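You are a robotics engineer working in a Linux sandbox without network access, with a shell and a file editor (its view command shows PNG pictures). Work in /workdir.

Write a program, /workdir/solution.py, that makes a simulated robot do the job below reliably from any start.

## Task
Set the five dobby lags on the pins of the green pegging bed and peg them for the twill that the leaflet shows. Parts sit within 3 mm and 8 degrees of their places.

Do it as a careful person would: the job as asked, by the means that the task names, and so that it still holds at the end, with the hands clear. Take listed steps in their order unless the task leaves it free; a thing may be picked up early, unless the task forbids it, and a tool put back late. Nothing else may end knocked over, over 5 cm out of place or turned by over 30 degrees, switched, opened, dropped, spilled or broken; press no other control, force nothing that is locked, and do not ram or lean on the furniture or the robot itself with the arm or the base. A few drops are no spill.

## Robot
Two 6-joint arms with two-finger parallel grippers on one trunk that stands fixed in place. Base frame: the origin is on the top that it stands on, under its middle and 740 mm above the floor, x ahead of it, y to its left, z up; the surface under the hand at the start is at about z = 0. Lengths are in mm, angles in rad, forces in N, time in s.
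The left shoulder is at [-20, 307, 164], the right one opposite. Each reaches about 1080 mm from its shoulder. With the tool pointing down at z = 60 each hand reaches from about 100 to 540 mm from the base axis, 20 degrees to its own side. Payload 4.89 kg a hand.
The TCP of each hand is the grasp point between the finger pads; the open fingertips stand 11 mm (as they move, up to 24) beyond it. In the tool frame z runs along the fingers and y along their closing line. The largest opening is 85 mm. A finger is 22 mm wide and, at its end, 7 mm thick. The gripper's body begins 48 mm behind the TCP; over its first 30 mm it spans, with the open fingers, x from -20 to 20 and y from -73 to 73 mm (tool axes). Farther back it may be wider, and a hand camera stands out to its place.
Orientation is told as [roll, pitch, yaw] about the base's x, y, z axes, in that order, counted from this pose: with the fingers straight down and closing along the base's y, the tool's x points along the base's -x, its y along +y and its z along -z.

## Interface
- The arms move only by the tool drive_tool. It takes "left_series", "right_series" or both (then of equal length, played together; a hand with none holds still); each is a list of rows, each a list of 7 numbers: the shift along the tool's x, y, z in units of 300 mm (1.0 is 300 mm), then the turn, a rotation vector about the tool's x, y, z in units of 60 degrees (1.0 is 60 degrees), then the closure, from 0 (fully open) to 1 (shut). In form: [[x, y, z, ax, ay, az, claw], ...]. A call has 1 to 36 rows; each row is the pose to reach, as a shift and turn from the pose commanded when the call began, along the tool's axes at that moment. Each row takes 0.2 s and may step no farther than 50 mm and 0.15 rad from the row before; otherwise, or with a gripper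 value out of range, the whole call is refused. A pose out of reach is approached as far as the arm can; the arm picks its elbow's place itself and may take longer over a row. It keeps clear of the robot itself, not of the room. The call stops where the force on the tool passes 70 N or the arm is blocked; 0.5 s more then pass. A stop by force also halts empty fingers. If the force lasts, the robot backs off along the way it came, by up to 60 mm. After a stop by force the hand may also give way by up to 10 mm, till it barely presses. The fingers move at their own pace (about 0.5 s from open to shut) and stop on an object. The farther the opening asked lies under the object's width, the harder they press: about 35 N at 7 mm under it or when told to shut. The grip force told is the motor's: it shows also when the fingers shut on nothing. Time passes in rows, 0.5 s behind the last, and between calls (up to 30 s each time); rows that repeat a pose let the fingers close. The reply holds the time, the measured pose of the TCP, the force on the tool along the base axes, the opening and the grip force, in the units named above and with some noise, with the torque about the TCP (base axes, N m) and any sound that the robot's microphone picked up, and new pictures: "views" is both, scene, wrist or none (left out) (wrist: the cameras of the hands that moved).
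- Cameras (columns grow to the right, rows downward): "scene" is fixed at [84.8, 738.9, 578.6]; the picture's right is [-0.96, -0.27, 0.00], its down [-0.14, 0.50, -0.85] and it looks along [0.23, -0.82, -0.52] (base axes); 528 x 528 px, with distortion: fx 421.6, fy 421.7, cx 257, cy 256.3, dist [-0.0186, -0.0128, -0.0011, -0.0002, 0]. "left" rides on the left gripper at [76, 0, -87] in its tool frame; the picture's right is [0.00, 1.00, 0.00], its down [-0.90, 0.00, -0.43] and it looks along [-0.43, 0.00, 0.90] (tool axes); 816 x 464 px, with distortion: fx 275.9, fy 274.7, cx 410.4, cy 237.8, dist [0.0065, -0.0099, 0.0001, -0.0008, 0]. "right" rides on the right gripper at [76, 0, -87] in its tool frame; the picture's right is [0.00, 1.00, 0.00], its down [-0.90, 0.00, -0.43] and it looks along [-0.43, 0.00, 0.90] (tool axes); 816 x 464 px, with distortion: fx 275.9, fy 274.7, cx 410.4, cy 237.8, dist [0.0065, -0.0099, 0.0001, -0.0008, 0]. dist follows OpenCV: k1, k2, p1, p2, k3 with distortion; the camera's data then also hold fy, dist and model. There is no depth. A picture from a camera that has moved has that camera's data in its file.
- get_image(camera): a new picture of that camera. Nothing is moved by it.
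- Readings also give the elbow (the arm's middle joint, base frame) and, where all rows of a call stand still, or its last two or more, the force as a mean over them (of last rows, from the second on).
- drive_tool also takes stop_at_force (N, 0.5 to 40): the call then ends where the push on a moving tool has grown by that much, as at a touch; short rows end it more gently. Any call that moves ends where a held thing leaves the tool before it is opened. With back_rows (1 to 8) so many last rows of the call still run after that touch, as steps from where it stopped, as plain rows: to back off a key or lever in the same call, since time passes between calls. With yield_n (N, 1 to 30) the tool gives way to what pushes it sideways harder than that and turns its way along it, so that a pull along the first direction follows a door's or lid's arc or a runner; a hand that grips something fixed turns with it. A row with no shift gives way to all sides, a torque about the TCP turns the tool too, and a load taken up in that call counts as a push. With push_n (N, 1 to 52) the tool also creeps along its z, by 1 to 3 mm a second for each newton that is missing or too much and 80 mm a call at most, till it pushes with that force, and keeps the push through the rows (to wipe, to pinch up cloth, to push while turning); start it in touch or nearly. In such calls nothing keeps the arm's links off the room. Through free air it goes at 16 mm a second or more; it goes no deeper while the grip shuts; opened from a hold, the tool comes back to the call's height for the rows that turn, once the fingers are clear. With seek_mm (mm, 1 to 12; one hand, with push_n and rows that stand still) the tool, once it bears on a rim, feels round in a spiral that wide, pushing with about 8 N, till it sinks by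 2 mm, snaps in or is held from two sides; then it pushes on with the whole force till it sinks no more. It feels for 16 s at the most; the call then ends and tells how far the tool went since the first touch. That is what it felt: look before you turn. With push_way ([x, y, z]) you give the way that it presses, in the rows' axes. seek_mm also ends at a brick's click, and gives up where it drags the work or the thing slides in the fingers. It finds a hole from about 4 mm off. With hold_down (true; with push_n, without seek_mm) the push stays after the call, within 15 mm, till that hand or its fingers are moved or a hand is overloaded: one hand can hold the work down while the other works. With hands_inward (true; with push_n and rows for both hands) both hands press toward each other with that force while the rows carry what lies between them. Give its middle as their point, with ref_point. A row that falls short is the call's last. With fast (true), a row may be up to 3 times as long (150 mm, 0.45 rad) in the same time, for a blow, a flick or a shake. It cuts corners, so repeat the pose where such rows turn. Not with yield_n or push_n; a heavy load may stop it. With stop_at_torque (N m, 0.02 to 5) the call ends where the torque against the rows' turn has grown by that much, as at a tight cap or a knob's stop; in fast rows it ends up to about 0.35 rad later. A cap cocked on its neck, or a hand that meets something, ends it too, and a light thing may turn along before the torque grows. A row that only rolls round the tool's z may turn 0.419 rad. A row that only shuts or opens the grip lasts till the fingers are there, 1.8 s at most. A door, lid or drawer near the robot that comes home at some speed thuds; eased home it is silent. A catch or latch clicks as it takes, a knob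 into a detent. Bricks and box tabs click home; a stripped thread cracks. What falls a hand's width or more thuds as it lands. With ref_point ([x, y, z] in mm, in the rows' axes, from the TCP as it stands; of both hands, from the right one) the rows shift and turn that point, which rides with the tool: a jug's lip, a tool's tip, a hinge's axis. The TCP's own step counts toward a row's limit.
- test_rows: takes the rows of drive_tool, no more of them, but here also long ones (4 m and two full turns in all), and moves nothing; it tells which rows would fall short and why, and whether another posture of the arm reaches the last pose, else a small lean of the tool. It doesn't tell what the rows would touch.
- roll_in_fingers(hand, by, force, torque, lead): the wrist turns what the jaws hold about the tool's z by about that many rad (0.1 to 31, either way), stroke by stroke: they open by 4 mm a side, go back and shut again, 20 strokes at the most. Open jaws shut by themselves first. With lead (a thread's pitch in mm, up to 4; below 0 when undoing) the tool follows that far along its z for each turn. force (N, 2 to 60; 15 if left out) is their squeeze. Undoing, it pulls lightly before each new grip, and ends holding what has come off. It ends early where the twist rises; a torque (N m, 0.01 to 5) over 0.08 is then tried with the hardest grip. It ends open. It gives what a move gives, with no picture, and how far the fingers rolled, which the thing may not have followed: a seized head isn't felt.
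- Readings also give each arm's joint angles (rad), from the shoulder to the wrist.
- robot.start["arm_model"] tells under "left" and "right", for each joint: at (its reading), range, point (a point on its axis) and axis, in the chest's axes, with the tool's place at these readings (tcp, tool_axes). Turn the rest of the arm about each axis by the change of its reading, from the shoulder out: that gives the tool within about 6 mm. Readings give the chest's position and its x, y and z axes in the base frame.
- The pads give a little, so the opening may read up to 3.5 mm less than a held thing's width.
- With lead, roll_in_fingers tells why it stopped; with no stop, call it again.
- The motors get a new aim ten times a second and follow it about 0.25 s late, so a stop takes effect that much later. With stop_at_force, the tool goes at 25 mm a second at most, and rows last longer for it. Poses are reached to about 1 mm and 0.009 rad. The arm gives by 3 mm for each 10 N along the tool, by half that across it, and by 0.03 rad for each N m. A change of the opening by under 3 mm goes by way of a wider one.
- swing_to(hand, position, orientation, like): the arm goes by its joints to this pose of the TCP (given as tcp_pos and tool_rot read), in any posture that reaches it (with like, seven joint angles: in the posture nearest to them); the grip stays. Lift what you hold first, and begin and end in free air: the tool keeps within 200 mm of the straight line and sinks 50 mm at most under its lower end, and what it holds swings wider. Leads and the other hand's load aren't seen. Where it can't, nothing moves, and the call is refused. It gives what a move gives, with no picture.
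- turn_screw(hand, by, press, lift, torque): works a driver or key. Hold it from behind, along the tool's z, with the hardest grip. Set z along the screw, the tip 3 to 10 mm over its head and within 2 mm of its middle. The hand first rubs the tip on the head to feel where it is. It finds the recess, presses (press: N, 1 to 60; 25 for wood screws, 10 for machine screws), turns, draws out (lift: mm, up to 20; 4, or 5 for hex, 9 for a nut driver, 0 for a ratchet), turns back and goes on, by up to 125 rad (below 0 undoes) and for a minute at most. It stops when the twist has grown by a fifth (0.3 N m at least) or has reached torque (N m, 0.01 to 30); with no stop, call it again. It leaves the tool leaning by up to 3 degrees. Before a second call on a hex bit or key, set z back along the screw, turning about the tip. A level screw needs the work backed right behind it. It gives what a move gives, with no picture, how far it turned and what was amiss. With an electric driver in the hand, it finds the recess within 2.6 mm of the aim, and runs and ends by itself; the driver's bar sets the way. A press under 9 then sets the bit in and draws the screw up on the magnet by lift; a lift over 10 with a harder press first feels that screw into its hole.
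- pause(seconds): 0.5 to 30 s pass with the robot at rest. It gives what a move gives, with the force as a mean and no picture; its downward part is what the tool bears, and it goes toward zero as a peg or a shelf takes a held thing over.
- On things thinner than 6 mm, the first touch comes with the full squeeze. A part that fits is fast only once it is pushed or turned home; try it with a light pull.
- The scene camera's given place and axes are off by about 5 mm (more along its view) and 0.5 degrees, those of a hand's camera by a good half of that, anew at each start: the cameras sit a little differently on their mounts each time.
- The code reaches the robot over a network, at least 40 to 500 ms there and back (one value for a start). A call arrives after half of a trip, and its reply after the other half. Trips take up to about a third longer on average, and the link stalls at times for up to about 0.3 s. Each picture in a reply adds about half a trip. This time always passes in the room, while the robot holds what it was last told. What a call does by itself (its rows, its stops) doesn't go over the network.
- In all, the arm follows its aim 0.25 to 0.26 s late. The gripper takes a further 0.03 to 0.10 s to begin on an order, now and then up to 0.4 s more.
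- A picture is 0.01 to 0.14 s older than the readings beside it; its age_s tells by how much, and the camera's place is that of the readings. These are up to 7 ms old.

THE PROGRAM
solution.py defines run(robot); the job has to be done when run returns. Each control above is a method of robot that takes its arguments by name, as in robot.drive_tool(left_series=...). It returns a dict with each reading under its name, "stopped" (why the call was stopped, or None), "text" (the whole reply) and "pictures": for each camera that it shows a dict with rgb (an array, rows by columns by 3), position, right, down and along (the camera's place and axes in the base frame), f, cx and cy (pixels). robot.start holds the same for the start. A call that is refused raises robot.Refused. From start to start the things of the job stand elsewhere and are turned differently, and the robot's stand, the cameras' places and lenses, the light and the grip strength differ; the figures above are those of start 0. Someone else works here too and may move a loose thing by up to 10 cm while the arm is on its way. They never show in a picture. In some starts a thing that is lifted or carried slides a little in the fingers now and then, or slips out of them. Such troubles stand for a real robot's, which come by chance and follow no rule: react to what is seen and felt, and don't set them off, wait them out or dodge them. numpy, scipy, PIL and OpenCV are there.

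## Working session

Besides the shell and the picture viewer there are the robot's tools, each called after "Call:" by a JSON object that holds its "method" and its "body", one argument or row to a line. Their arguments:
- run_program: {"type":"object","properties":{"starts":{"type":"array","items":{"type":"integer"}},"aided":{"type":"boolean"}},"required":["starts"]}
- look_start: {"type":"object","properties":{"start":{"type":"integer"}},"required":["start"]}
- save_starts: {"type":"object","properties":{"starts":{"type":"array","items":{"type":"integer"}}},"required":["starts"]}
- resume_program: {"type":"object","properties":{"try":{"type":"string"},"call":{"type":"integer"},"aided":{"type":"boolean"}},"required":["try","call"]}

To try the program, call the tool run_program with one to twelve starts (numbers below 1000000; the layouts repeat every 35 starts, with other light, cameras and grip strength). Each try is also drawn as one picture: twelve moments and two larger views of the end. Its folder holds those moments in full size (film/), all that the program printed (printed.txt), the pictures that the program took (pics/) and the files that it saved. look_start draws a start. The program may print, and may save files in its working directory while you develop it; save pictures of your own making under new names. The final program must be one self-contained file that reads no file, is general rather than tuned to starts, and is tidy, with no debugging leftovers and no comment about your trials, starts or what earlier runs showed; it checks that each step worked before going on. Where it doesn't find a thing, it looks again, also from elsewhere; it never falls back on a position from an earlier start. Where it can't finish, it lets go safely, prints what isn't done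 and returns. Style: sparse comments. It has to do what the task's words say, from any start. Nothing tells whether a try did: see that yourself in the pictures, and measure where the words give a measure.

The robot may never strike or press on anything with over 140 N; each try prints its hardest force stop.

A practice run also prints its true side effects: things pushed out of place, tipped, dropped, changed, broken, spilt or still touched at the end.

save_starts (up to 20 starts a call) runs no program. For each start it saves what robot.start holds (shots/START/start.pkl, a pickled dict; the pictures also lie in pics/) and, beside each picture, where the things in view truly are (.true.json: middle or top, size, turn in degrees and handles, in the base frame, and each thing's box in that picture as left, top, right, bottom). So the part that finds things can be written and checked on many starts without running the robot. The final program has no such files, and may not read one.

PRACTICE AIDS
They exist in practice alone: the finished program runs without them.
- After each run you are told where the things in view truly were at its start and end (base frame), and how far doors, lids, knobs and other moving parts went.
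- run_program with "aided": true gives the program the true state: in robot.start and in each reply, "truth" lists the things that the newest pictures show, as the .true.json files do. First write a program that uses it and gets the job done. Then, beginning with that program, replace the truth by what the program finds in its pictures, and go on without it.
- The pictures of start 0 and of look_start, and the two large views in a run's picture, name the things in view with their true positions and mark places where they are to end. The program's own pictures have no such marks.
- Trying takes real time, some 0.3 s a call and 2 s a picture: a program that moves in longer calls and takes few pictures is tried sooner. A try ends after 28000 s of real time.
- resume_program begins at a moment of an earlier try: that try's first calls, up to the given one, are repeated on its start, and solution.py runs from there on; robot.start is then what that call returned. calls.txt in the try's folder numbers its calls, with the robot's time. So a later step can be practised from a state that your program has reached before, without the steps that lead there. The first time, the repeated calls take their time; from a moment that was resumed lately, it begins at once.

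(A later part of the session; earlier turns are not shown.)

```bash
cd /workdir && ls && wc -l src/*.py && cat build.py && cat src/a_geom.py src/b_view.py
```

```text
build.py
data.py
exp
mont.py
odd.py
pics
rp.py
runs
shots
sol.py
solution.py
src
start0
summ.py
tmp
  228 src/a_geom.py
  334 src/b_view.py
   82 src/c_leaflet.py
   53 src/d_bed.py
  201 src/e_things.py
  208 src/f_parts.py
  305 src/m_motion.py
  253 src/n_plan.py
  424 src/p_job.py
 2088 total
import glob,sys
src=''.join(open(f).read() for f in sorted(glob.glob('/workdir/src/*.py')))
dev=src+'\n\n'+open('/workdir/exp/log.py').read()
open('/workdir/sol.py','w').write(dev)
if sys.argv[1:]==['final']:
    open('/workdir/solution.py','w').write(''.join(l for l in src.splitlines(True) if '# DEBUG' not in l))
elif sys.argv[1:]:
    open('/workdir/solution.py','w').write(dev+''.join('\n\n'+open(f).read() for f in sys.argv[1:] if f!='dev'))
"""Sets five dobby lags on the pegging bed and pegs them as the leaflet shows.

Lengths are in mm, angles in rad, poses are 4 x 4 matrices in the base frame.
"""
import heapq
from contextlib import suppress
from dataclasses import dataclass, replace
from functools import lru_cache
from itertools import islice, product

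import cv2
import numpy as np
from scipy.optimize import minimize
from scipy.spatial.transform import Rotation

X, Y, Z = np.eye(3)
HANDS = ("left", "right")
SIDE = {"left": 1, "right": -1}


class Trouble(Exception):
    """A step did not work."""


# ---------------------------------------------------------------- geometry

def pose(p=(0, 0, 0), rpy=(0, 0, 0)):
    T = np.eye(4)
    T[:3, :3] = Rotation.from_euler("xyz", rpy).as_matrix()
    T[:3, 3] = p
    return T


def frame(p, x, z):
    """The pose at p with the axis z, and its x axis as near to x as may be."""
    z = unit(z)
    y = unit(np.cross(z, x))
    T = np.eye(4)
    T[:3] = np.stack([np.cross(y, z), y, z, p], 1)
    return T


def nudge(d):
    T = np.eye(4)
    T[:3, :3] = cv2.Rodrigues(np.array(d[3:6], float))[0]
    T[:3, 3] = d[:3]
    return T


def difference(A, B):
    """The nudge that leads from A to B."""
    D = np.linalg.inv(A) @ B
    return np.r_[D[:3, 3], Rotation.from_matrix(D[:3, :3]).as_rotvec()]


def shifted(T, by):
    T = T.copy()
    T[..., :3, 3] += by
    return T


def apply(T, points):
    return np.asarray(points, float) @ np.swapaxes(T[..., :3, :3], -1, -2) + T[..., None, :3, 3]


def norm(v):
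    return np.linalg.norm(v, axis=-1)


def unit(v):
    return np.asarray(v, float) / (norm(v)[..., None] + 1e-12)


def dot(a, b):
    return (a * b).sum(-1)


def apart(A, B):
    """The distance and the angle between two poses."""
    cos = (np.einsum("...ij,...ij->...", A[..., :3, :3], B[..., :3, :3]) - 1) / 2
    return norm(A[..., :3, 3] - B[..., :3, 3]), np.arccos(np.clip(cos, -1, 1))


def corners(low, high):
    return np.array(list(product(*zip(low, high))), float)


def skin(low, high, step):
    """Points on the faces of a box."""
    axes = [np.linspace(a, b, int(np.ceil((b - a) / step)) + 1) for a, b in zip(low, high)]
    points = np.array(list(product(*axes)))
    return points[((points == low) | (points == high)).any(1)]


def segment_distance(a, b, c, d):
    u, v, w = b - a, d - c, a - c
    uu, uv, vv, uw, vw = dot(u, u), dot(u, v), dot(v, v), dot(u, w), dot(v, w)
    s = np.clip((uv * vw - vv * uw) / (uu * vv - uv * uv + 1e-6), 0, 1)
    t = np.clip((uv * s + vw) / (vv + 1e-9), 0, 1)
    s = np.clip((uv * t - uw) / (uu + 1e-9), 0, 1)
    return norm(w + s[..., None] * u - t[..., None] * v)


class Solid:
    """A box, grown all round by a radius."""

    def __init__(self, T, low, high, radius=0.0):
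        self.T = T @ pose(np.add(low, high) / 2)
        self.half, self.radius = np.subtract(high, low) / 2, radius
        self.centre, self.extent = self.T[:3, 3], np.abs(self.T[:3, :3]) @ self.half + radius

    def distance(self, points):
        d = np.abs((points - self.centre) @ self.T[:3, :3]) - self.half
        return norm(np.maximum(d, 0)) + np.minimum(d.max(-1), 0) - self.radius


# ---------------------------------------------------------------- the robot's shape

TOOL_DOWN = pose(rpy=(0, np.pi, 0))
UPPER_ARM, FOREARM, OFFSET, WRIST, TOOL = 425, 392, 134, 100, 242
JOINT_LOW = np.array([-2.9, -1.59, 0.2, -1.05, 0.3, -2.98])
JOINT_HIGH = np.array([2.9, 1.89, 2.8, 4.7, 2.84, 2.98])
LINKS = dict(base=75, shoulder=60, housing=60, upper=50, elbow=55, fore=38, wrist1=40, wrist2=40,
             wrist3=40, knuckles=22, link_a=20, link_b=20, finger_a=12, finger_b=12, camera=20, plug=20)
RADII = np.array(list(LINKS.values()), float)
GRIPPER = list(LINKS)[9:]
TRUNK = (np.array([[-12.0, 0, 0], [-3, 0, 130]]), np.array([[-12.0, 0, 60], [-215, 0, 1000]]),
         np.array([77.0, 25]))
SELF_GAPS = np.array([
    (list(LINKS).index(a), list(LINKS).index(b), gap) for some, others, gap in (
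        (GRIPPER + ["wrist3"], ["base", "shoulder", "housing", "upper"], 30),
        (GRIPPER, ["fore", "elbow"], 39),
        (["wrist2"], ["shoulder", "housing", "upper"], 45),
        (["wrist1"], ["base", "shoulder", "housing"], 38)) for a in some for b in others]).T


def tool_pose(p, rpy=(0, 0, 0)):
    return pose(p, rpy) @ TOOL_DOWN


def shoulder(hand):
    return np.array([60.0, 420 * SIDE[hand], 164])


def arm_plane(hand, azimuth):
    c, s = np.cos(azimuth)[..., None], np.sin(azimuth)[..., None]
    return c * X + s * Y, SIDE[hand] * (s * X - c * Y)


def forward(hand, q):
    """The tool's poses and the ends of the links for joint angles q."""
    def toward(angle):
        return np.sin(angle)[..., None] * out + np.cos(angle)[..., None] * Z

    out, across = arm_plane(hand, -SIDE[hand] * q[..., 0])
    base = shoulder(hand) + 0 * out
    elbow = base + UPPER_ARM * toward(q[..., 1])
    end = elbow + FOREARM * toward(q[..., 1] + q[..., 2])
    pitch = q[..., 1] + q[..., 2] - q[..., 3]
    axis5 = toward(pitch + np.pi / 2)
    wrist = end + OFFSET * across + WRIST * axis5
    z = np.cos(q[..., 4:5]) * across - np.sin(q[..., 4:5]) * toward(pitch)
    x = SIDE[hand] * np.sin(q[..., 5:]) * np.cross(z, axis5) - np.cos(q[..., 5:]) * axis5
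    T = np.tile(np.eye(4), q.shape[:-1] + (1, 1))
    T[..., :3, :] = np.stack([x, np.cross(z, x), z, wrist + TOOL * z], -1)
    arm = np.stack([base - 164 * Z, base - 70 * Z, base - 60 * Z, base + 20 * Z,
                    base + 40 * across, base + 155 * across,
                    base + 138 * across, 0.06 * base + 0.94 * elbow + 138 * across,
                    elbow + 27 * across, elbow + 147 * across, elbow + 7 * across, end + 7 * across,
                    end - 13 * across, end + 127 * across, wrist - 120 * axis5, wrist], -2)
    tool = apply(T, [(0, 0, -262), (0, 0, -125), (0, -55, -85), (0, 55, -85), (0, -58, -85), (0, -58, -45),
                     (0, 58, -85), (0, 58, -45), (0, -49, -30), (0, -49, 2), (0, 49, -30), (0, 49, 2),
                     (40, 0, -115), (82, 0, -100), (-40, 0, -112), (-40, 0, -90)])
    ends = np.concatenate([arm, tool], -2)
    return T, ends[..., 0::2, :], ends[..., 1::2, :]


def inverse(hand, T, slack=0.0):
    """Joint angles of the elbow-up posture; NaN where there are none."""
    x, z = T[..., :3, 0], T[..., :3, 2]
    d = T[..., :3, 3] - TOOL * z - shoulder(hand)
    with np.errstate(invalid="ignore"):
        azimuth = np.arctan2(d[..., 1], d[..., 0]) + SIDE[hand] * np.arcsin(OFFSET / norm(d[..., :2]))
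        out, across = arm_plane(hand, azimuth)
        pitch = np.arctan2(-dot(z, out), -z[..., 2])
        axis5 = np.cos(pitch)[..., None] * out - np.sin(pitch)[..., None] * Z
        end = d - WRIST * axis5
        r, h = dot(end, out), end[..., 2]
        bend = np.arccos((r * r + h * h - UPPER_ARM ** 2 - FOREARM ** 2) / (2 * UPPER_ARM * FOREARM))
        lift = np.arctan2(r, h) - np.arctan2(FOREARM * np.sin(bend), UPPER_ARM + FOREARM * np.cos(bend))
        q = np.stack([-SIDE[hand] * azimuth, lift, bend, lift + bend - pitch, np.arccos(dot(z, across)),
                      np.arctan2(SIDE[hand] * dot(x, np.cross(z, axis5)), -dot(x, axis5))], -1)
        return np.where(((q > JOINT_LOW - slack) & (q < JOINT_HIGH + slack)).all(-1)[..., None], q, np.nan)


def link_gap(one, other):
    """The least gap between two arms, each given by the ends of its links."""
    d = segment_distance(one[0][..., None, :], one[1][..., None, :],
                         other[0][..., None, :, :], other[1][..., None, :, :])
    return (d - RADII[:, None] - RADII).min((-1, -2))


def fingertip(opening):
    """How far the fingertips stand beyond the TCP."""
    return float(np.interp(opening, [0, 24, 42, 64, 85], [24, 23.7, 21.7, 17.5, 11]))


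def gripper_boxes(opening):
    """Boxes round the gripper in the tool frame; the first eight make up the fingers."""
    tip, y = fingertip(opening), opening / 2
    finger = [((-8.5, y, tip - 2.5), (8.5, y + 7, tip)), ((-11, y, tip - 38), (11, y + 7, tip - 2.5)),
              ((-7.5, y + 7, tip - 13), (7.5, y + 11.5, tip - 6.5)),
              ((-7.5, y + 7, tip - 38), (7.5, y + 13.5, tip - 13))]
    links = [((-14, y, tip - 50), (14, y + 24, tip - 38)), ((-19, min(y, 9), -62), (19, y + 34, tip - 50)),
             ((-19, 0, -100), (19, 62 + y / 3, -55))]

    def both(boxes):
        return boxes + [((a[0], -b[1], a[2]), (b[0], -a[1], b[2])) for a, b in boxes]

    return both(finger) + both(links) + [
        ((-30, -38, -100), (30, 38, -50)), ((-38, -38, -150), (38, 38, -90)),
        ((-55, -18, -122), (-30, 18, -78)), ((38, -25, -122), (100, 25, -80))]


@lru_cache(None)
def gripper_points(opening, step):
    return np.vstack([skin(*box, step if k < 8 else 2 * step + 2)
                      for k, box in enumerate(gripper_boxes(opening))])


# ---------------------------------------------------------------- pictures

class Camera:
    """What is learnt about one camera: its error on the mount and its colour cast."""

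    def __init__(self):
        self.error = np.eye(4)
        self.cast = np.ones(3, np.float32)


class View:
    """One picture without distortion, and what the robot hides in it."""

    def __init__(self, name, reply, camera):
        picture = reply["pictures"][name]
        self.name, self.camera = name, camera
        self.f = np.array([picture["f"], picture.get("fy", picture["f"])])
        self.centre = np.array([picture["cx"], picture["cy"]])
        K = np.array([[self.f[0], 0, self.centre[0]], [0, self.f[1], self.centre[1]], [0, 0, 1]])
        self.size = picture["rgb"].shape[1::-1]
        maps = cv2.initUndistortRectifyMap(K, np.array(picture.get("dist", np.zeros(5)), float), None, K,
                                           self.size, cv2.CV_32FC1)
        self.raw = cv2.remap(picture["rgb"], *maps, cv2.INTER_CUBIC, borderMode=cv2.BORDER_REPLICATE)
        self.given = frame(picture["position"], picture["right"], picture["along"])
        self.links = [forward(h, joints(reply, h))[1:] for h in HANDS]
        if name in HANDS:
            self.tool, self.opening = measured_pose(reply, name), reply[name + "_opening"]
        self.held, self.cache = [], {}

    @property
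    def T(self):
        return self.given @ self.camera.error

    def project(self, points, T=None):
        T = self.T if T is None else T
        v = (points - T[:3, 3]) @ T[:3, :3]
        return v[..., :2] / np.maximum(v[..., 2:], 1) * self.f + self.centre

    def rays(self, pixels):
        xy = (pixels - self.centre) / self.f
        return np.concatenate([xy, np.ones_like(xy[..., :1])], -1) @ self.T[:3, :3].T

    def on_plane(self, pixels, z):
        rays, eye = self.rays(pixels), self.T[:3, 3]
        return eye + rays * (z - eye[2]) / np.minimum(rays[..., 2:], -1e-3)

    def free(self, leaflet=None):
        """1 where the view is blocked neither by the robot nor by the leaflet."""
        key = ("free", leaflet is None)
        if key not in self.cache:
            w, h = self.size
            grid = np.stack(np.meshgrid(np.arange(2.5, w, 6), np.arange(2.5, h, 6)), -1)
            eye, rays = self.T[:3, 3], unit(self.rays(grid))
            free = np.ones(grid.shape[:2], bool)
            capsules = list(zip(*TRUNK[:2], (50, 20)))
            for hand, ends in zip(HANDS, self.links):
                capsules += list(zip(*ends, RADII + 8))[:8 if hand == self.name else None]
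            far = eye + rays * (eye[2] / np.maximum(-rays[..., 2:], 0.1))
            for a, b, radius in capsules:
                free &= segment_distance(eye, far, a, b) > radius
            mask = cv2.resize(free.astype(np.uint8), None, fx=6, fy=6,
                              interpolation=cv2.INTER_NEAREST)[:h, :w].copy()
            mask = cv2.copyMakeBorder(mask, 0, h - mask.shape[0], 0, w - mask.shape[1], cv2.BORDER_REPLICATE)
            if self.name in HANDS:
                for box in gripper_boxes(self.opening)[:-3]:
                    self.fill(mask, apply(self.tool, skin(*box, 200)), 0, rim=1)
            for piece in self.held + ([] if leaflet is None else leaflet_pieces(leaflet)):
                self.fill(mask, piece, 0, rim=3)
            mask[:2] = mask[-2:] = mask[:, :2] = mask[:, -2:] = 0
            self.cache[key] = mask.astype(np.float32)
        return self.cache[key]

    def hide(self, pieces):
        """From now on these convex pieces block the view too."""
        self.held, self.cache = pieces, {}

    def fill(self, image, points, value, rim=0, origin=(0, 0)):
        """Paints the convex hull of the points that lie before the camera."""
        points = points[(points - self.T[:3, 3]) @ self.T[:3, 2] > 8]
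        if len(points) > 2:
            hull = cv2.convexHull(np.round((self.project(points) - origin) * 8).astype(np.int32))
            cv2.fillConvexPoly(image, hull, value, shift=3)
            if rim:
                cv2.polylines(image, [hull], True, value, 2 * rim, shift=3)

    def layer(self, colour):
        key = (colour, self.camera.cast.tobytes())
        if key not in self.cache:
            self.cache[key] = self.raw / self.camera.cast if colour == "rgb" else likeness(
                cv2.GaussianBlur(self.layer("rgb"), (0, 0), 0.7), colour)
        return self.cache[key]

    def sample(self, image, points):
        return sample(image, self.project(points))


def sample(image, pixels):
    flat = np.clip(pixels.reshape(-1, 2), -9, 9999).astype(np.float32)
    padded = np.resize(flat, (len(flat) // 256 + 1, 256, 2))
    values = cv2.remap(image, padded, None, cv2.INTER_LINEAR).reshape((-1,) + image.shape[2:])
    return values[:len(flat)].reshape(pixels.shape[:-1] + image.shape[2:])


def joints(reply, hand):
    return np.delete(np.array(reply[hand + "_joint angles"], float), 2)


def measured_pose(reply, hand):
    return tool_pose(reply[hand + "_tcp_pos"], reply[hand + "_tool_rot"])


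def ramp(x, low, high):
    return np.clip((x - low) / (high - low), 0, 1)


def likeness(rgb, colour):
    """How much each pixel is of that colour, from 0 to 1; the bench counts as grey."""
    r, g, b = np.moveaxis(np.log(rgb + 8), -1, 0)
    warm, purple = r - b, r + b - 2 * g
    return {
        "paper": lambda: b,
        "light": lambda: (r + g) / 2,
        "blue": lambda: ramp(-warm, 0.33, 0.63),
        "red": lambda: ramp(purple, 0.2, 0.5) * ramp(warm, 0.1, 0.3),
        "wood": lambda: ramp(warm, 0.2, 0.42) * ramp(purple, 0.4, 0.2),
        "brass": lambda: ramp(warm, 0.05, 0.45) * ramp(purple, 0.4, 0.2),
        "green": lambda: ramp(-purple, 0.05, 0.13) * ramp(warm, 0.25, 0.1),
        "slate": lambda: ramp(-warm, 0.04, 0.16) * ramp(purple, -0.1, -0.03),
    }[colour]()


def balance(views, area):
    """Finds each camera's colour cast from the bench."""
    points = area.grid(12, 0)
    for camera in {v.camera for v in views}:
        rgb = [v.sample(v.raw, points)[v.sample(v.free(area.leaflet), points) > 0.99]
               for v in views if v.camera is camera]
        tint = np.log(np.vstack(rgb) + 8.0)
        tint -= tint[:, 1:2]
        middle = np.median(tint, 0)
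        for radius in (0.15, 0.08, 0.08):
            middle = np.median(tint[norm(tint - middle) < radius], 0)
        camera.cast = np.exp(middle).astype(np.float32)


class Area:
    """A part of the bench, to be seen from above."""

    def __init__(self, leaflet, low, high):
        self.leaflet, self.low, self.high = leaflet, np.array(low, float), np.array(high, float)

    def around(self, point, reach):
        return Area(self.leaflet, point[:2] - reach, point[:2] + reach)

    def holds(self, points):
        return ((points[..., :2] > self.low) & (points[..., :2] < self.high)).all(-1)

    def grid(self, step, z):
        x, y = np.meshgrid(*(np.arange(a, b, step) for a, b in zip(self.low, self.high)), indexing="ij")
        return np.stack([x, y, np.full_like(x, z)], -1)

    def fuse(self, views, colour, step, z, treat=lambda seen: seen):
        """The views' mean of a colour on the plane at height z, and how well each place is seen."""
        points = self.grid(step, z)
        total = weight = np.zeros(points.shape[:2], np.float32)
        for view in views:
            pixels, steep = view.project(points), unit(view.T[:3, 3] - points)[..., 2]
            w = (sample(view.free(self.leaflet), pixels) * steep ** 4).astype(np.float32)
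            total, weight = total + w * treat(sample(view.layer(colour), pixels)), weight + w
        return total / (weight + 0.01), weight

    def matches(self, step, z, reach, yaws, *terms, keep_off=(0, 0)):
        """Scores and places of a pattern, the best first; a term is a fused picture and its weights."""
        span = np.arange(-(reach // step), reach // step + 1) * step
        x, y = np.meshgrid(span, span, indexing="ij")
        points = self.grid(step, z)
        best, turn = np.full(points.shape[:2], -9.0), np.zeros(points.shape[:2])
        for yaw in yaws:
            c, s = np.cos(yaw), np.sin(yaw)
            score = sum(cv2.filter2D(image, -1, np.float32(weights(c * x + s * y, c * y - s * x)),
                                     borderType=cv2.BORDER_CONSTANT) for image, weights in terms)
            best, turn = np.maximum(score, best), np.where(score > best, yaw, turn)
        while True:
            cell = np.unravel_index(best.argmax(), best.shape)
            T = pose(points[cell], (0, 0, turn[cell]))
            yield best[cell], T
            best[within(T, points, keep_off)] = -9


def within(T, points, half):
    return (np.abs((points - T[:3, 3]) @ T[:3, :2]) <= half).all(-1)


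def rim(x, y, half_x, half_y, width):
    return mean_over(patch(x, y, half_x + width, half_y + width) - patch(x, y, half_x, half_y))


def patch(x, y, half_x, half_y):
    return ramp(np.maximum(np.abs(x) - half_x, np.abs(y) - half_y), 1.5, -1.5)


def mean_over(weights):
    return weights / weights.sum()


def dark_spots(light, step):
    """How much darker than their surroundings spots of a hole's size are."""
    return cv2.GaussianBlur(light, (0, 0), 5 / step) - cv2.GaussianBlur(light, (0, 0), 2 / step)


# ---------------------------------------------------------------- fitting shapes to pictures

COLOUR_AXES = dict(wood=(1, 0, -1), brass=(1, 0, -1), blue=(-1, 0, 1), slate=(-1, 0, 1), red=(1, -1, 0))


@dataclass
class Marks:
    """Points of a shape, where a view shows them, and the direction in which that is known."""
    view: View
    points: np.ndarray
    pixels: np.ndarray
    normals: np.ndarray
    sought: int

    def misses(self, T, camera=None):
        return dot(self.view.project(apply(T, self.points), camera) - self.pixels, self.normals)


def outline(view, T, parts, step):
    """Points along the outline of convex parts, with their outward normals in the picture."""
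    flat = [view.project(apply(T, part)).astype(np.float32) for part in parts]
    hulls = [cv2.convexHull(pixels, returnPoints=False).ravel() for pixels in flat]
    points, normals = [], []
    for k, (part, pixels, i) in enumerate(zip(parts, flat, hulls)):
        j = np.roll(i, -1)
        lengths = np.minimum(norm(pixels[j] - pixels[i]), 900)
        ends = np.cumsum(lengths)
        along = np.arange(step / 2, ends[-1], step)
        e = np.searchsorted(ends, along)
        share = ((ends[e] - along) / lengths[e])[:, None]
        found = part[i[e]] * share + part[j[e]] * (1 - share)
        keep = np.ones(len(found), bool)
        for m in set(range(len(parts))) - {k}:
            keep &= np.array([cv2.pointPolygonTest(flat[m][hulls[m]], tuple(p), True) < -1.5
                              for p in view.project(apply(T, found))], bool)
        points.append(found[keep])
        normals.append((unit(pixels[j[e]] - pixels[i[e]])[:, ::-1] * (1, -1))[keep])
    return np.vstack(points), np.vstack(normals)


def edges(view, T, parts, colour, reach, step):
    """Where the colour ends near the shape's outline, to a part of a pixel."""
    points, normals = outline(view, T, parts, step)
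    pixels = view.project(apply(T, points))
    free = view.free()
    seen = np.minimum(sample(free, pixels - 2 * normals), sample(free, pixels + 2 * normals)) > 0.99
    points, normals, pixels = points[seen], normals[seen], pixels[seen]
    offsets = np.arange(-reach - 3, reach + 3.1, 0.5)
    lines = pixels[:, None] + offsets[:, None] * normals[:, None]
    like = sample(view.layer(colour), lines)
    drops = np.lib.stride_tricks.sliding_window_view(like, 13, 1) @ (np.sign(np.arange(6, -7, -1)) / 6)
    k = (drops - 0.1 * np.abs(offsets[6:-6]) / reach).argmax(1)
    rows = np.arange(len(k))
    tint = sample(view.layer("rgb"), lines[rows[:, None], k[:, None] + np.arange(1, 12)]) @ COLOUR_AXES[colour]
    inner, outer = tint[:, :2].mean(1, keepdims=True), tint[:, -2:].mean(1, keepdims=True)
    cover = np.clip((tint - outer) / np.maximum(inner - outer, 1), -0.1, 1.1).sum(1)
    pixels = pixels + normals * (offsets[k + 6] + (cover - 5.5) / 2)[:, None]
    good = (drops[rows, k] > 0.35) & ((inner - outer)[:, 0] > 3) & (sample(free, pixels + 2 * normals) > 0.99)
    return Marks(view, points[good], pixels[good], normals[good], len(points))


def holes(view, T, centres, gate):
    """Where the dark holes are seen that lie near the centres on the shape's x-y plane."""
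    span = np.arange(-gate - 9, gate + 9.1, 0.5)
    square = np.stack([*np.meshgrid(span, span, indexing="ij"), np.zeros((len(span),) * 2)], -1)
    free = view.free()
    extent = corners((-5, -5, 0), (5, 5, 0))
    seen = [c for c in centres if view.sample(free, apply(T, c + extent)).min() > 0.99]
    points, pixels = [], []
    for centre in seen:
        dark = dark_spots(view.sample(view.layer("light"), apply(T, centre + square)), 0.5)
        inner = dark[18:-18, 18:-18] - 0.002 * norm(square[18:-18, 18:-18])
        i, j = np.add(np.unravel_index(inner.argmax(), inner.shape), 18)
        near = np.s_[i - 7:i + 8, j - 7:j + 8]
        weights = np.maximum(dark[near] - 0.6 * dark[i, j], 0)
        if dark[i, j] > 0.09 and weights[1:-1, 1:-1].sum() > 0.9 * weights.sum():
            points.append(centre)
            pixels.append(view.project(apply(T, [centre + np.tensordot(mean_over(weights), square[near])]))[0])
    return Marks(view, np.repeat(np.reshape(points, (-1, 3)), 2, 0), np.repeat(np.reshape(pixels, (-1, 2)), 2, 0),
                 np.tile(np.eye(2), (len(points), 1)), 2 * len(seen))


def adjust(misses, x, spread, scale):
    """Robust least squares for x, which is believed to lie within about spread of zero."""
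    spread = np.asarray(spread, float)
    loose = np.flatnonzero(spread)
    steps = np.diag(spread)[loose]
    for _ in range(4):
        r = misses(x)
        J = np.stack([misses(x + 1e-3 * step) - r for step in steps], 1) / 1e-3
        weighted = J.T / (1 + (r / scale) ** 2)
        x = x - np.linalg.solve(weighted @ J + np.eye(len(loose)), weighted @ r + x[loose] / spread[loose]) @ steps
    return x


def refine(T, find, reaches, spread):
    """Moves a shape onto the marks that find(pose, reach) gives; tells what share of them then fits."""
    x = np.zeros(6)
    for reach in reaches:
        marks = find(T @ nudge(x), reach)
        x = adjust(lambda x: np.concatenate([m.misses(T @ nudge(x)) for m in marks]), x, spread, reach / 4)
    T = T @ nudge(x)
    return T, sum((np.abs(m.misses(T)) < 1.2).sum() for m in marks) / (sum(m.sought for m in marks) + 3)


def overlap(views, T, parts, colour):
    """How well a shape covers the patch of its colour, from 0 to 1."""
    both = either = 1e-6
    for view in views:
        margin = 5 * view.f[0] / norm(T[:3, 3] - view.T[:3, 3])
        pixels = view.project(apply(T, np.vstack(parts)))
        low, high = np.clip([pixels.min(0) - margin, pixels.max(0) + margin], 0, view.size).astype(int)
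        if (high > low).all():
            crop = np.s_[low[1]:high[1], low[0]:high[0]]
            free, like = view.free()[crop], view.layer(colour)[crop]
            shape = np.zeros(free.shape, np.uint8)
            for part in parts:
                view.fill(shape, apply(T, part), 1, origin=low)
            near = cv2.distanceTransform(1 - shape, cv2.DIST_L2, 3) < margin
            both += (free * like * shape).sum()
            either += (free * np.maximum(like * near, shape)).sum()
    return both / (either + 5)
```

```bash
cd /workdir && cat src/e_things.py src/f_parts.py
```

```text
# ---------------------------------------------------------------- lags
# A lag's frame lies in the middle of its top face, with x along it.

LAG_LOW, LAG_HIGH = np.array([-108.0, -12, -16]), np.array([108.0, 12, 0])
LAG = [np.vstack([corners(LAG_LOW + 1.0 * (1 - axis), LAG_HIGH - 1.0 * (1 - axis)) for axis in np.eye(3)])]
LAG_HOLES = np.outer(HOLE_X, X) - 1.3 * Z


def lag_holes(views):
    return lambda T, reach: [holes(v, T, LAG_HOLES, reach) for v in views]


def lag_edges(views):
    return lambda T, reach: [edges(v, T, LAG, "wood", reach, 14) for v in views]


def rolled(T, roll):
    """A lag's pose turned about the lag's own middle line."""
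    return T @ pose((0, 0, -8), (roll, 0, 0)) @ pose((0, 0, 8))


def fit_lag(views, guess):
    """How well the lag near the guess fits, and its pose: its holes give its line, its outline the rest."""
    def cover(T):
        return overlap(views, T, LAG, "wood")

    def slid(T, step):
        return max((T @ pose((x, 0, 0)) for x in range(-84, 85, step)),
                   key=lambda U: cover(U) - 1e-4 * norm(U[:3, 3] - guess[:3, 3]))

    spread, along = (8, 8, 8, 0, 0.08, 0.08), guess[:3, 0]
    level = frame(guess[:3, 3] - 8 * guess[:3, 2], along, np.cross(along, np.cross(Z, along))) @ pose((0, 0, 8))
    T = slid(refine(level, lag_holes(views), (10, 6, 3), spread)[0], 28)
    T, fits = refine(T, lag_holes(views), (4, 3), spread)
    tipped = max((T @ pose(rpy=(roll, 0, 0)) for roll in np.arange(-0.7, 0.71, 0.07)), key=cover)
    T = tipped if apart(T, tipped)[1] > 0.27 else T
    score = cover(T) * (fits > 0.4)
    if score > 0.83:
        return score, T
    on_side = refine(slid(rolled(level, np.pi / 2), 12), lag_edges(views), (14, 8, 5, 3), spread)[0]
    return max((score, T), (cover(on_side) - 0.06, on_side), key=lambda fit: fit[0])


def find_lags(views, area, bed, seated):
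    """The lags in the area, but for those in seated."""
    wood, seen = area.fuse(views, "wood", 3, 17)
    points = area.grid(3, 17)
    wood[within(bed @ pose((0, -98, 0)), points, (110, 11))] = 0

    def bar(x, y):
        return mean_over(patch(x, y, 106, 9)) - 0.4 * rim(x, y, 112, 16, 7)

    found = []
    for score, guess in area.matches(3, 20, 123, np.radians(np.arange(0, 180, 3)),
                                     (wood + np.float32(0.3) * (seen < 0.01), bar), keep_off=(190, 17)):
        if score < 0.42:
            return found
        if wood[within(guess, points, (106, 9))].mean() > 0.3:
            seeing = [v for v in views if v.sample(v.free(area.leaflet), apply(guess, LAG_HOLES)).sum() > 2]
            fits, T = fit_lag(seeing or views, guess)
            lag = Lag("wood", T)
            if fits > 0.65 and 3 < lag.middle[2] < 62 and not any(lag.meets(other) for other in found + seated):
                found.append(lag)
                wood[within(T, points, (114, 20))] = 0


# ---------------------------------------------------------------- pegs
# A peg's frame lies where head and shank meet, with z toward the head.

HEAD, SHANK, HEAD_RADIUS, SHANK_RADIUS = 18, 13, 6.25, 3.85
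COLOURS = ("blue", "red")


def turned(*profile):
    angles = np.arange(24) * np.pi / 12
    return np.vstack([np.c_[r * np.cos(angles), r * np.sin(angles), np.full(24, z)] for r, z in profile])


PEG = [turned((HEAD_RADIUS, 0), (HEAD_RADIUS, 16), (4.8, HEAD)),
       turned((2.6, -SHANK), (SHANK_RADIUS, -10.5), (SHANK_RADIUS, 0))]


def peg_heads(views, area, colour, seated):
    """Points that show the colour in all the views that see them, the seated pegs aside."""
    heights = np.arange(4.0, 58, 2)[:, None]
    lines = []
    for view in views:
        mask = (view.layer(colour) > 0.5) & (view.free(area.leaflet) > 0)
        depth = cv2.GaussianBlur(cv2.distanceTransform(np.uint8(mask), cv2.DIST_L2, 5), (0, 0), 1)
        for pixel in np.argwhere((depth > 1) & (depth == cv2.dilate(depth, np.ones((7, 7)))))[:, ::-1]:
            line = view.on_plane(pixel, heights)
            radius = depth[pixel[1], pixel[0]] * (line[8] - view.T[:3, 3]) @ view.T[:3, 2] / view.f[0]
            if 2 < radius < 13 and area.holds(line[8]) and all(
                    segment_distance(*line[[0, -1]], *peg.core) > 8 for peg in seated):
                lines.append(line)
    if not lines:
        return []
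    lines = np.array(lines)
    seen = np.array([v.sample(v.free(area.leaflet), lines) > 0.99 for v in views])
    shown = (seen * [v.sample(cv2.GaussianBlur(v.layer(colour), (0, 0), 1.5), lines) for v in views]).sum(0)
    support = shown / (seen.sum(0) + 0.5) - 1e-3 * np.abs(heights[:, 0] - 22)
    heads = []
    for k in np.argsort(-support.max(1)):
        point = lines[k, support[k].argmax()]
        if support[k].max() > 0.5 and all(norm(point - head) > 9 for head in heads):
            heads.append(point)
    return heads


def peg_edges(views, colour, shape=PEG):
    return lambda T, reach: [edges(v, T, shape, colour, reach, 2.5) for v in views]


def fit_peg(views, head, colour):
    """How well a peg with its head near that point fits, and its pose; upright and level are the likeliest."""
    views = [v for v in views if v.sample(v.free(), head) > 0.99]
    axes = np.array([[np.cos(a) * np.cos(e), np.sin(a) * np.cos(e), np.sin(e)] for e in (0, -0.45, 0.45, 0.9)
                     for a in np.arange(24) * np.pi / 12] + [-Z])
    shanks = head - axes[:, None] * np.array([[7], [11], [15], [19]])
    shown = sum(v.sample(v.layer(colour), shanks).mean(1) for v in views) - 9 * (shanks[:, -1, 2] < -1)
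    tried = [Z]
    for axis in axes[np.argsort(-shown)]:
        if len(tried) < 4 and (np.dot(tried, axis) < 0.75).all():
            tried.append(axis)

    def fitted(point, axis, turns, bonus=0.0):
        T = frame(point, X if abs(axis[2]) > 0.99 else -Z, axis)
        T = refine(T, peg_edges(views, colour), (6, 4, 2, 2), (5, 5, 5, *turns, 0))[0]
        return overlap(views, T, PEG, colour) + bonus, T

    fits = [fitted(head - back * Z, Z, (0, 0), 0.03) for back in (1, 15)]
    fits += [fitted(head - 8 * axis, axis, (0, 0) if abs(axis[2]) > 0.99 else (0.3, 0.3)) for axis in tried]
    T = max(fits, key=lambda fit: fit[0])[1]
    if abs(T[2, 2]) < 0.99:
        fits.append(fitted(T[:3, 3], unit(T[:3, 2] * (1, 1, 0)), (0.3, 0), 0.03))
    return max(fits, key=lambda fit: fit[0])


def find_pegs(views, area, seated):
    """The pegs in the area, but for those in seated."""
    found = list(seated)
    for colour in COLOURS:
        fits = []
        for head in peg_heads(views, area, colour, seated):
            if all(peg.solid().distance(head) > 1 for peg in seated + [peg for score, peg in fits if score > 0.85]):
                score, T = fit_peg(views, head, colour)
                fits.append((score, Peg(colour, T)))
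        for score, peg in sorted(fits, key=lambda fit: -fit[0]):
            if score > 0.5 and peg.core[:, 2].min() > -2 and not any(peg.meets(other) for other in found):
                found.append(peg)
    return found[len(seated):]


# ---------------------------------------------------------------- the rack, the board and the side wall
# The rack's frame lies in the middle of the top of its bars, with x along them.

RACK_HOLES = np.array(list(product((-55, 0, 55), (-90, -30, 30, 90), [-1.0])))
RACK_TOP, PLATE = 24, 9
BOARD = [corners((-119.5, -134.5, 0.5), (119.5, 134.5, PLATE - 0.5))]


def fit_rack(views, rack, reaches):
    return refine(rack, lambda T, reach: [holes(v, T, RACK_HOLES, reach) for v in views], reaches,
                  (5, 5, 0, 0, 0, 0.04))


def find_rack(views, area):
    slate = area.fuse(views, "slate", 3, PLATE)[0]
    spots = area.fuse(views, "light", 3, RACK_TOP, lambda light: np.clip(dark_spots(light, 3), -0.15, 0.15))[0]

    def pattern(x, y):
        return mean_over(sum(patch(x - a, y - b, 2, 2) for a, b, _ in RACK_HOLES))

    score, rack = next(area.matches(
        3, RACK_TOP, 174, np.radians(np.arange(0, 180, 2)), (8 * spots * slate, pattern),
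        (slate, lambda x, y: mean_over(patch(x, y, 90, 120)) - rim(x, y, 99, 129, 10))))
    rack, fits = fit_rack(views, rack, (6, 4, 3))
    return rack if score > 0.8 and fits > 0.4 else None


def find_board(views, area, rack):
    slate, wood = (area.fuse(views, colour, 4, PLATE)[0] for colour in ("slate", "wood"))
    if rack is not None:
        slate[within(rack, area.grid(4, 0), (100, 130))] = 0
    score, board = next(area.matches(
        4, 0, 200, np.radians(np.arange(0, 180, 3)),
        (slate + wood / 2, lambda x, y: mean_over(patch(x, y, 118, 133)) - rim(x, y, 122, 137, 10))))
    board = refine(board, lambda T, reach: [edges(v, T, BOARD, "slate", reach, 8) for v in views], (6, 4, 3),
                   (5, 5, 0, 0, 0, 0.04))[0]
    return board if score > 0.35 else None


def find_side_wall(views, leaflet):
    """The y of the dark crease between the bench and the wall to the right, if it shows."""
    x, y = leaflet[:2, 3]
    area = Area(leaflet, (x - 300, y - 860), (x + 150, y - 520))
    valley = area.fuse(views, "light", 3, 0, lambda light: cv2.blur(light, (11, 1)) - cv2.blur(light, (3, 1)))[0]
    depth = np.percentile(valley, 35, axis=0)
    return area.low[1] + 3 * depth.argmax() if depth.max() > 0.04 else None


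# ---------------------------------------------------------------- parts and how to hold them

TIP = 23.8
TIP_OUTLINE = np.array([(-11, 0, TIP - 2.5), (-8.5, 0, TIP), (8.5, 0, TIP), (11, 0, TIP - 2.5)])


def tip_height(T):
    return apply(T, TIP_OUTLINE)[..., 2].min(-1)


def tool_turns(leans, yaws, roll=0.0):
    """Poses of the tool with the middle of its fingertips at the origin."""
    poses = np.tile(np.eye(4), (len(leans), 1, 1))
    poses[:, :3, :3] = Rotation.from_euler("xyz", np.c_[np.full(len(leans), roll), leans, yaws]).as_matrix()
    return poses @ TOOL_DOWN @ pose((0, 0, -TIP))


def combinations(*values):
    return np.array(list(product(*values)), float).T


def both_ways(*values):
    return (0,) + values + tuple(-v for v in values)


def heading(v):
    return np.arctan2(v[1], v[0])


@dataclass(eq=False)
class Part:
    """A lag or a peg. Its pose is in the base frame or, while it is held, in the tool frame."""
    colour: str
    T: np.ndarray
    tries: int = 0

    def at(self, T):
        return replace(self, T=T)

    def seen_from(self, T):
        return self.at(np.linalg.inv(T) @ self.T)

    @property
    def core(self):
        return apply(self.T, self.ends)

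    @property
    def axis(self):
        return unit(self.core[1] - self.core[0])

    @property
    def middle(self):
        return self.core.mean(0)

    @property
    def pieces(self):
        return [apply(self.T, piece) for piece in self.shape]

    def meets(self, other):
        """Whether the two are so near that they must be one."""
        return type(self) is type(other) and segment_distance(*self.core, *other.core) < self.radius

    def matches(self, other):
        """Whether the other lies as this one does, end for end or not."""
        off = min(norm(self.core - ends).max() for ends in (other.core, other.core[::-1]))
        return self.colour == other.colour and off < 2.7 and self.T[:3, 2] @ other.T[:3, 2] > 0.99

    def level_lean(self):
        """The lean of the tool at which the held part lies level."""
        x, y, z = self.axis
        return 0 if abs(y) > 0.7 else np.arctan(z / (x + 1e-9))

    def cover(self, views):
        return overlap(views, self.T, self.shape, self.colour)

    def refit(self, views, reaches, spread):
        return self.at(refine(self.T, self.marks(views), reaches, spread)[0])


class Lag(Part):
    shape, ends, radius, width = LAG, [(-101, 0, -8), (101, 0, -8)], 15, 24
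    spins, depth, ledge = (0, np.pi), 15, -16
    spots = [(10, -55, 115), (10, 55, 115)]

    def solid(self):
        return Solid(self.T, LAG_LOW, LAG_HIGH - Z)

    def marks(self, views):
        return lambda T, reach: lag_holes(views)(T, reach) + lag_edges(views)(T, reach)

    def look_yaws(self):
        return heading(self.axis) + combinations(self.spins, both_ways(0.35, 0.7)).sum(0)

    def grasps(self):
        """Groups of tool poses with their costs, and the width that the fingers will shut on."""
        along, deep, lean, yaw = combinations(both_ways(14, 28, 45, 65, 85, 100, 109), (10, 7),
                                              both_ways(0.3, 0.55), self.spins)
        turns = tool_turns(lean, yaw)
        poses = shifted(turns, np.outer(along, X) - np.outer(deep + 3 * np.abs(lean) + tip_height(turns), Z))
        costs = (along / 45) ** 2 + (10 - deep) / 2 + 4 * np.abs(lean)
        level = frame(self.middle, self.axis, np.cross(self.axis, np.cross(Z, self.axis)))
        if abs(self.T[2, 1]) > 0.9:
            yield level @ pose((0, 0, 13)) @ poses, costs, 16
        else:
            yield self.T @ poses, costs, self.width
            if abs(self.T[2, 1]) > 0.2:
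                yield level @ pose((0, 0, 8)) @ poses, costs + 6, 29

    def gripped(self):
        """The pose in the tool frame that the shutting fingers bring it to."""
        along = unit(self.axis * (1, 0, 1))
        face = max((np.cross(along, Y), np.cross(Y, along), Y, -Y), key=self.T[:3, 2].dot)
        return self.at(frame(self.middle * (1, 0, 1), along, face) @ pose((0, 0, 8)))

    def followed(self, view, others):
        """The held lag as the view shows it, or None if it cannot be made out."""
        seen = self.refit([view], (8, 5, 3, 2), (2, 0, 2, 0, 0.01, 0))
        if seen.cover([view]) < 0.6:
            return None
        return seen if norm(seen.core - self.core).max() > 3.5 else self

    def sits(self, views):
        fits, T = fit_lag(views, self.T)
        return fits > 0.7 and self.matches(self.at(T))

    def tipping_roll(self):
        """The roll of the tool at which the held lag falls flat when it is let go."""
        return 0.8 * (abs(self.T[1, 2]) > 0.7)

    def at_rest(self, floor):
        return self.at(frame((*self.middle[:2], floor + 16), self.axis, Z))


class Peg(Part):
    shape, ends, radius, width = PEG, [(0, 0, -8), (0, 0, 13)], 6.5, 2 * HEAD_RADIUS
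    spins, depth, ledge = np.arange(24) * np.pi / 12, SHANK, 0
    spots = [(35, -65, 80), (35, 65, 80)]

    def solid(self):
        return Solid(self.T, (0, 0, -SHANK + 5), (0, 0, HEAD - 4), HEAD_RADIUS)

    def marks(self, views):
        return peg_edges(views, self.colour)

    def look_yaws(self):
        return self.spins[::2]

    def grasps(self):
        """Groups of tool poses with their costs, and the width that the fingers will shut on."""
        def placed(point, offset, lean, yaw, deep=5):
            turns = tool_turns(lean, yaw)
            way = np.c_[np.cos(yaw), np.sin(yaw), 0 * yaw]
            return shifted(turns, point + offset[:, None] * way - np.outer(deep + tip_height(turns), Z))

        ahead = heading(self.axis)
        if abs(self.axis[2]) > 0.97:
            offset, lean, yaw, skew = combinations(both_ways(3, 6), both_ways(0.3, 0.6), self.spins, [0])
            costs = 4 * np.abs(lean)
        else:
            offset, lean, yaw, skew = combinations(
                both_ways(2, 4, 6, 8), both_ways(0.3, 0.6, 0.7, 0.79, 0.87, 0.96, 1.05), (ahead, ahead + np.pi),
                both_ways(0.25))
            costs = np.abs(lean) + 8 * np.abs(skew)
        poses = placed(apply(self.T, [9 * Z])[0], offset, lean, yaw + skew)
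        line = apply(np.linalg.inv(poses) @ self.T, np.outer(np.arange(0.25, 16, 0.5), Z))
        on_pad = (np.abs(line[..., 0]) < 10) & (line[..., 2] < TIP - 1)
        contact = on_pad.sum(1) / 2
        off_centre = np.abs((line[..., 0] * on_pad).sum(1)) / (on_pad.sum(1) + 1e-6)
        costs = costs + 0.5 * np.maximum(11 - contact, 0) + 0.12 * off_centre
        yield poses[contact > 5], costs[contact > 5], self.width

        # Any grip will do to move it to an open spot.
        lying = abs(self.axis[2]) < 0.6
        offset, lean, yaw, deep = combinations(both_ways(2.5, 5, 7), [0] if lying else (0.6, -0.6), self.spins,
                                               (5, 2.5) if lying else (2, -6))
        costs = 4 + np.abs(offset) / 5 + 4 * np.abs(np.cos(yaw)) + (5 - deep) / 2
        yield placed(self.middle, offset, lean, ahead + yaw, deep), costs, 32 if lying else 22

    def gripped(self):
        """The pose in the tool frame that the shutting fingers bring it to."""
        if abs(self.axis[1]) > 0.7:
            return self
        head, axis = apply(self.T, [9 * Z])[0] * (1, 0, 1), unit(self.axis * (1, 0, 1))
        return self.at(frame(head - 9 * axis, np.cross(Y, axis), axis))

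    def followed(self, view, others):
        """The held peg, or None if it has slid. Dark pixels and its glossy top tell nothing."""
        view.hide([other.pieces[0] for other in others] + [apply(self.T, turned((5, HEAD)))])
        shape = np.zeros(view.size[::-1], np.uint8)
        for piece in self.pieces:
            view.fill(shape, piece, 1)
        away = cv2.distanceTransform(1 - shape, cv2.DIST_L2, 3) - cv2.distanceTransform(shape, cv2.DIST_L2, 3)
        like, lit = view.layer(self.colour), ramp(view.layer("rgb")[..., 1], 35, 55)
        bare, stray = (away < -2) * (like < 0.1) * lit, (away > 4) & (away < 20) & (like > 0.7)
        debug("  slide", (view.free() * bare).sum() / shape.sum(), (view.free() * stray).sum() / shape.sum())  # DEBUG
        return self if (view.free() * (bare + stray)).sum() < 0.17 * shape.sum() else None

    def sits(self, views):
        T = refine(self.T, peg_edges(views, self.colour, PEG[:1]), (5, 3, 2), (1, 1, 2, 0, 0, 0))[0]
        return self.matches(self.at(T)) and overlap(views, T, PEG[:1], self.colour) > 0.62

    def tipping_roll(self):
        return 0

    def at_rest(self, floor):
        return self.at(frame((*self.T[:2, 3], floor + HEAD_RADIUS), -Z, self.axis * (1, 1, 0) + 1e-6 * X))
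```

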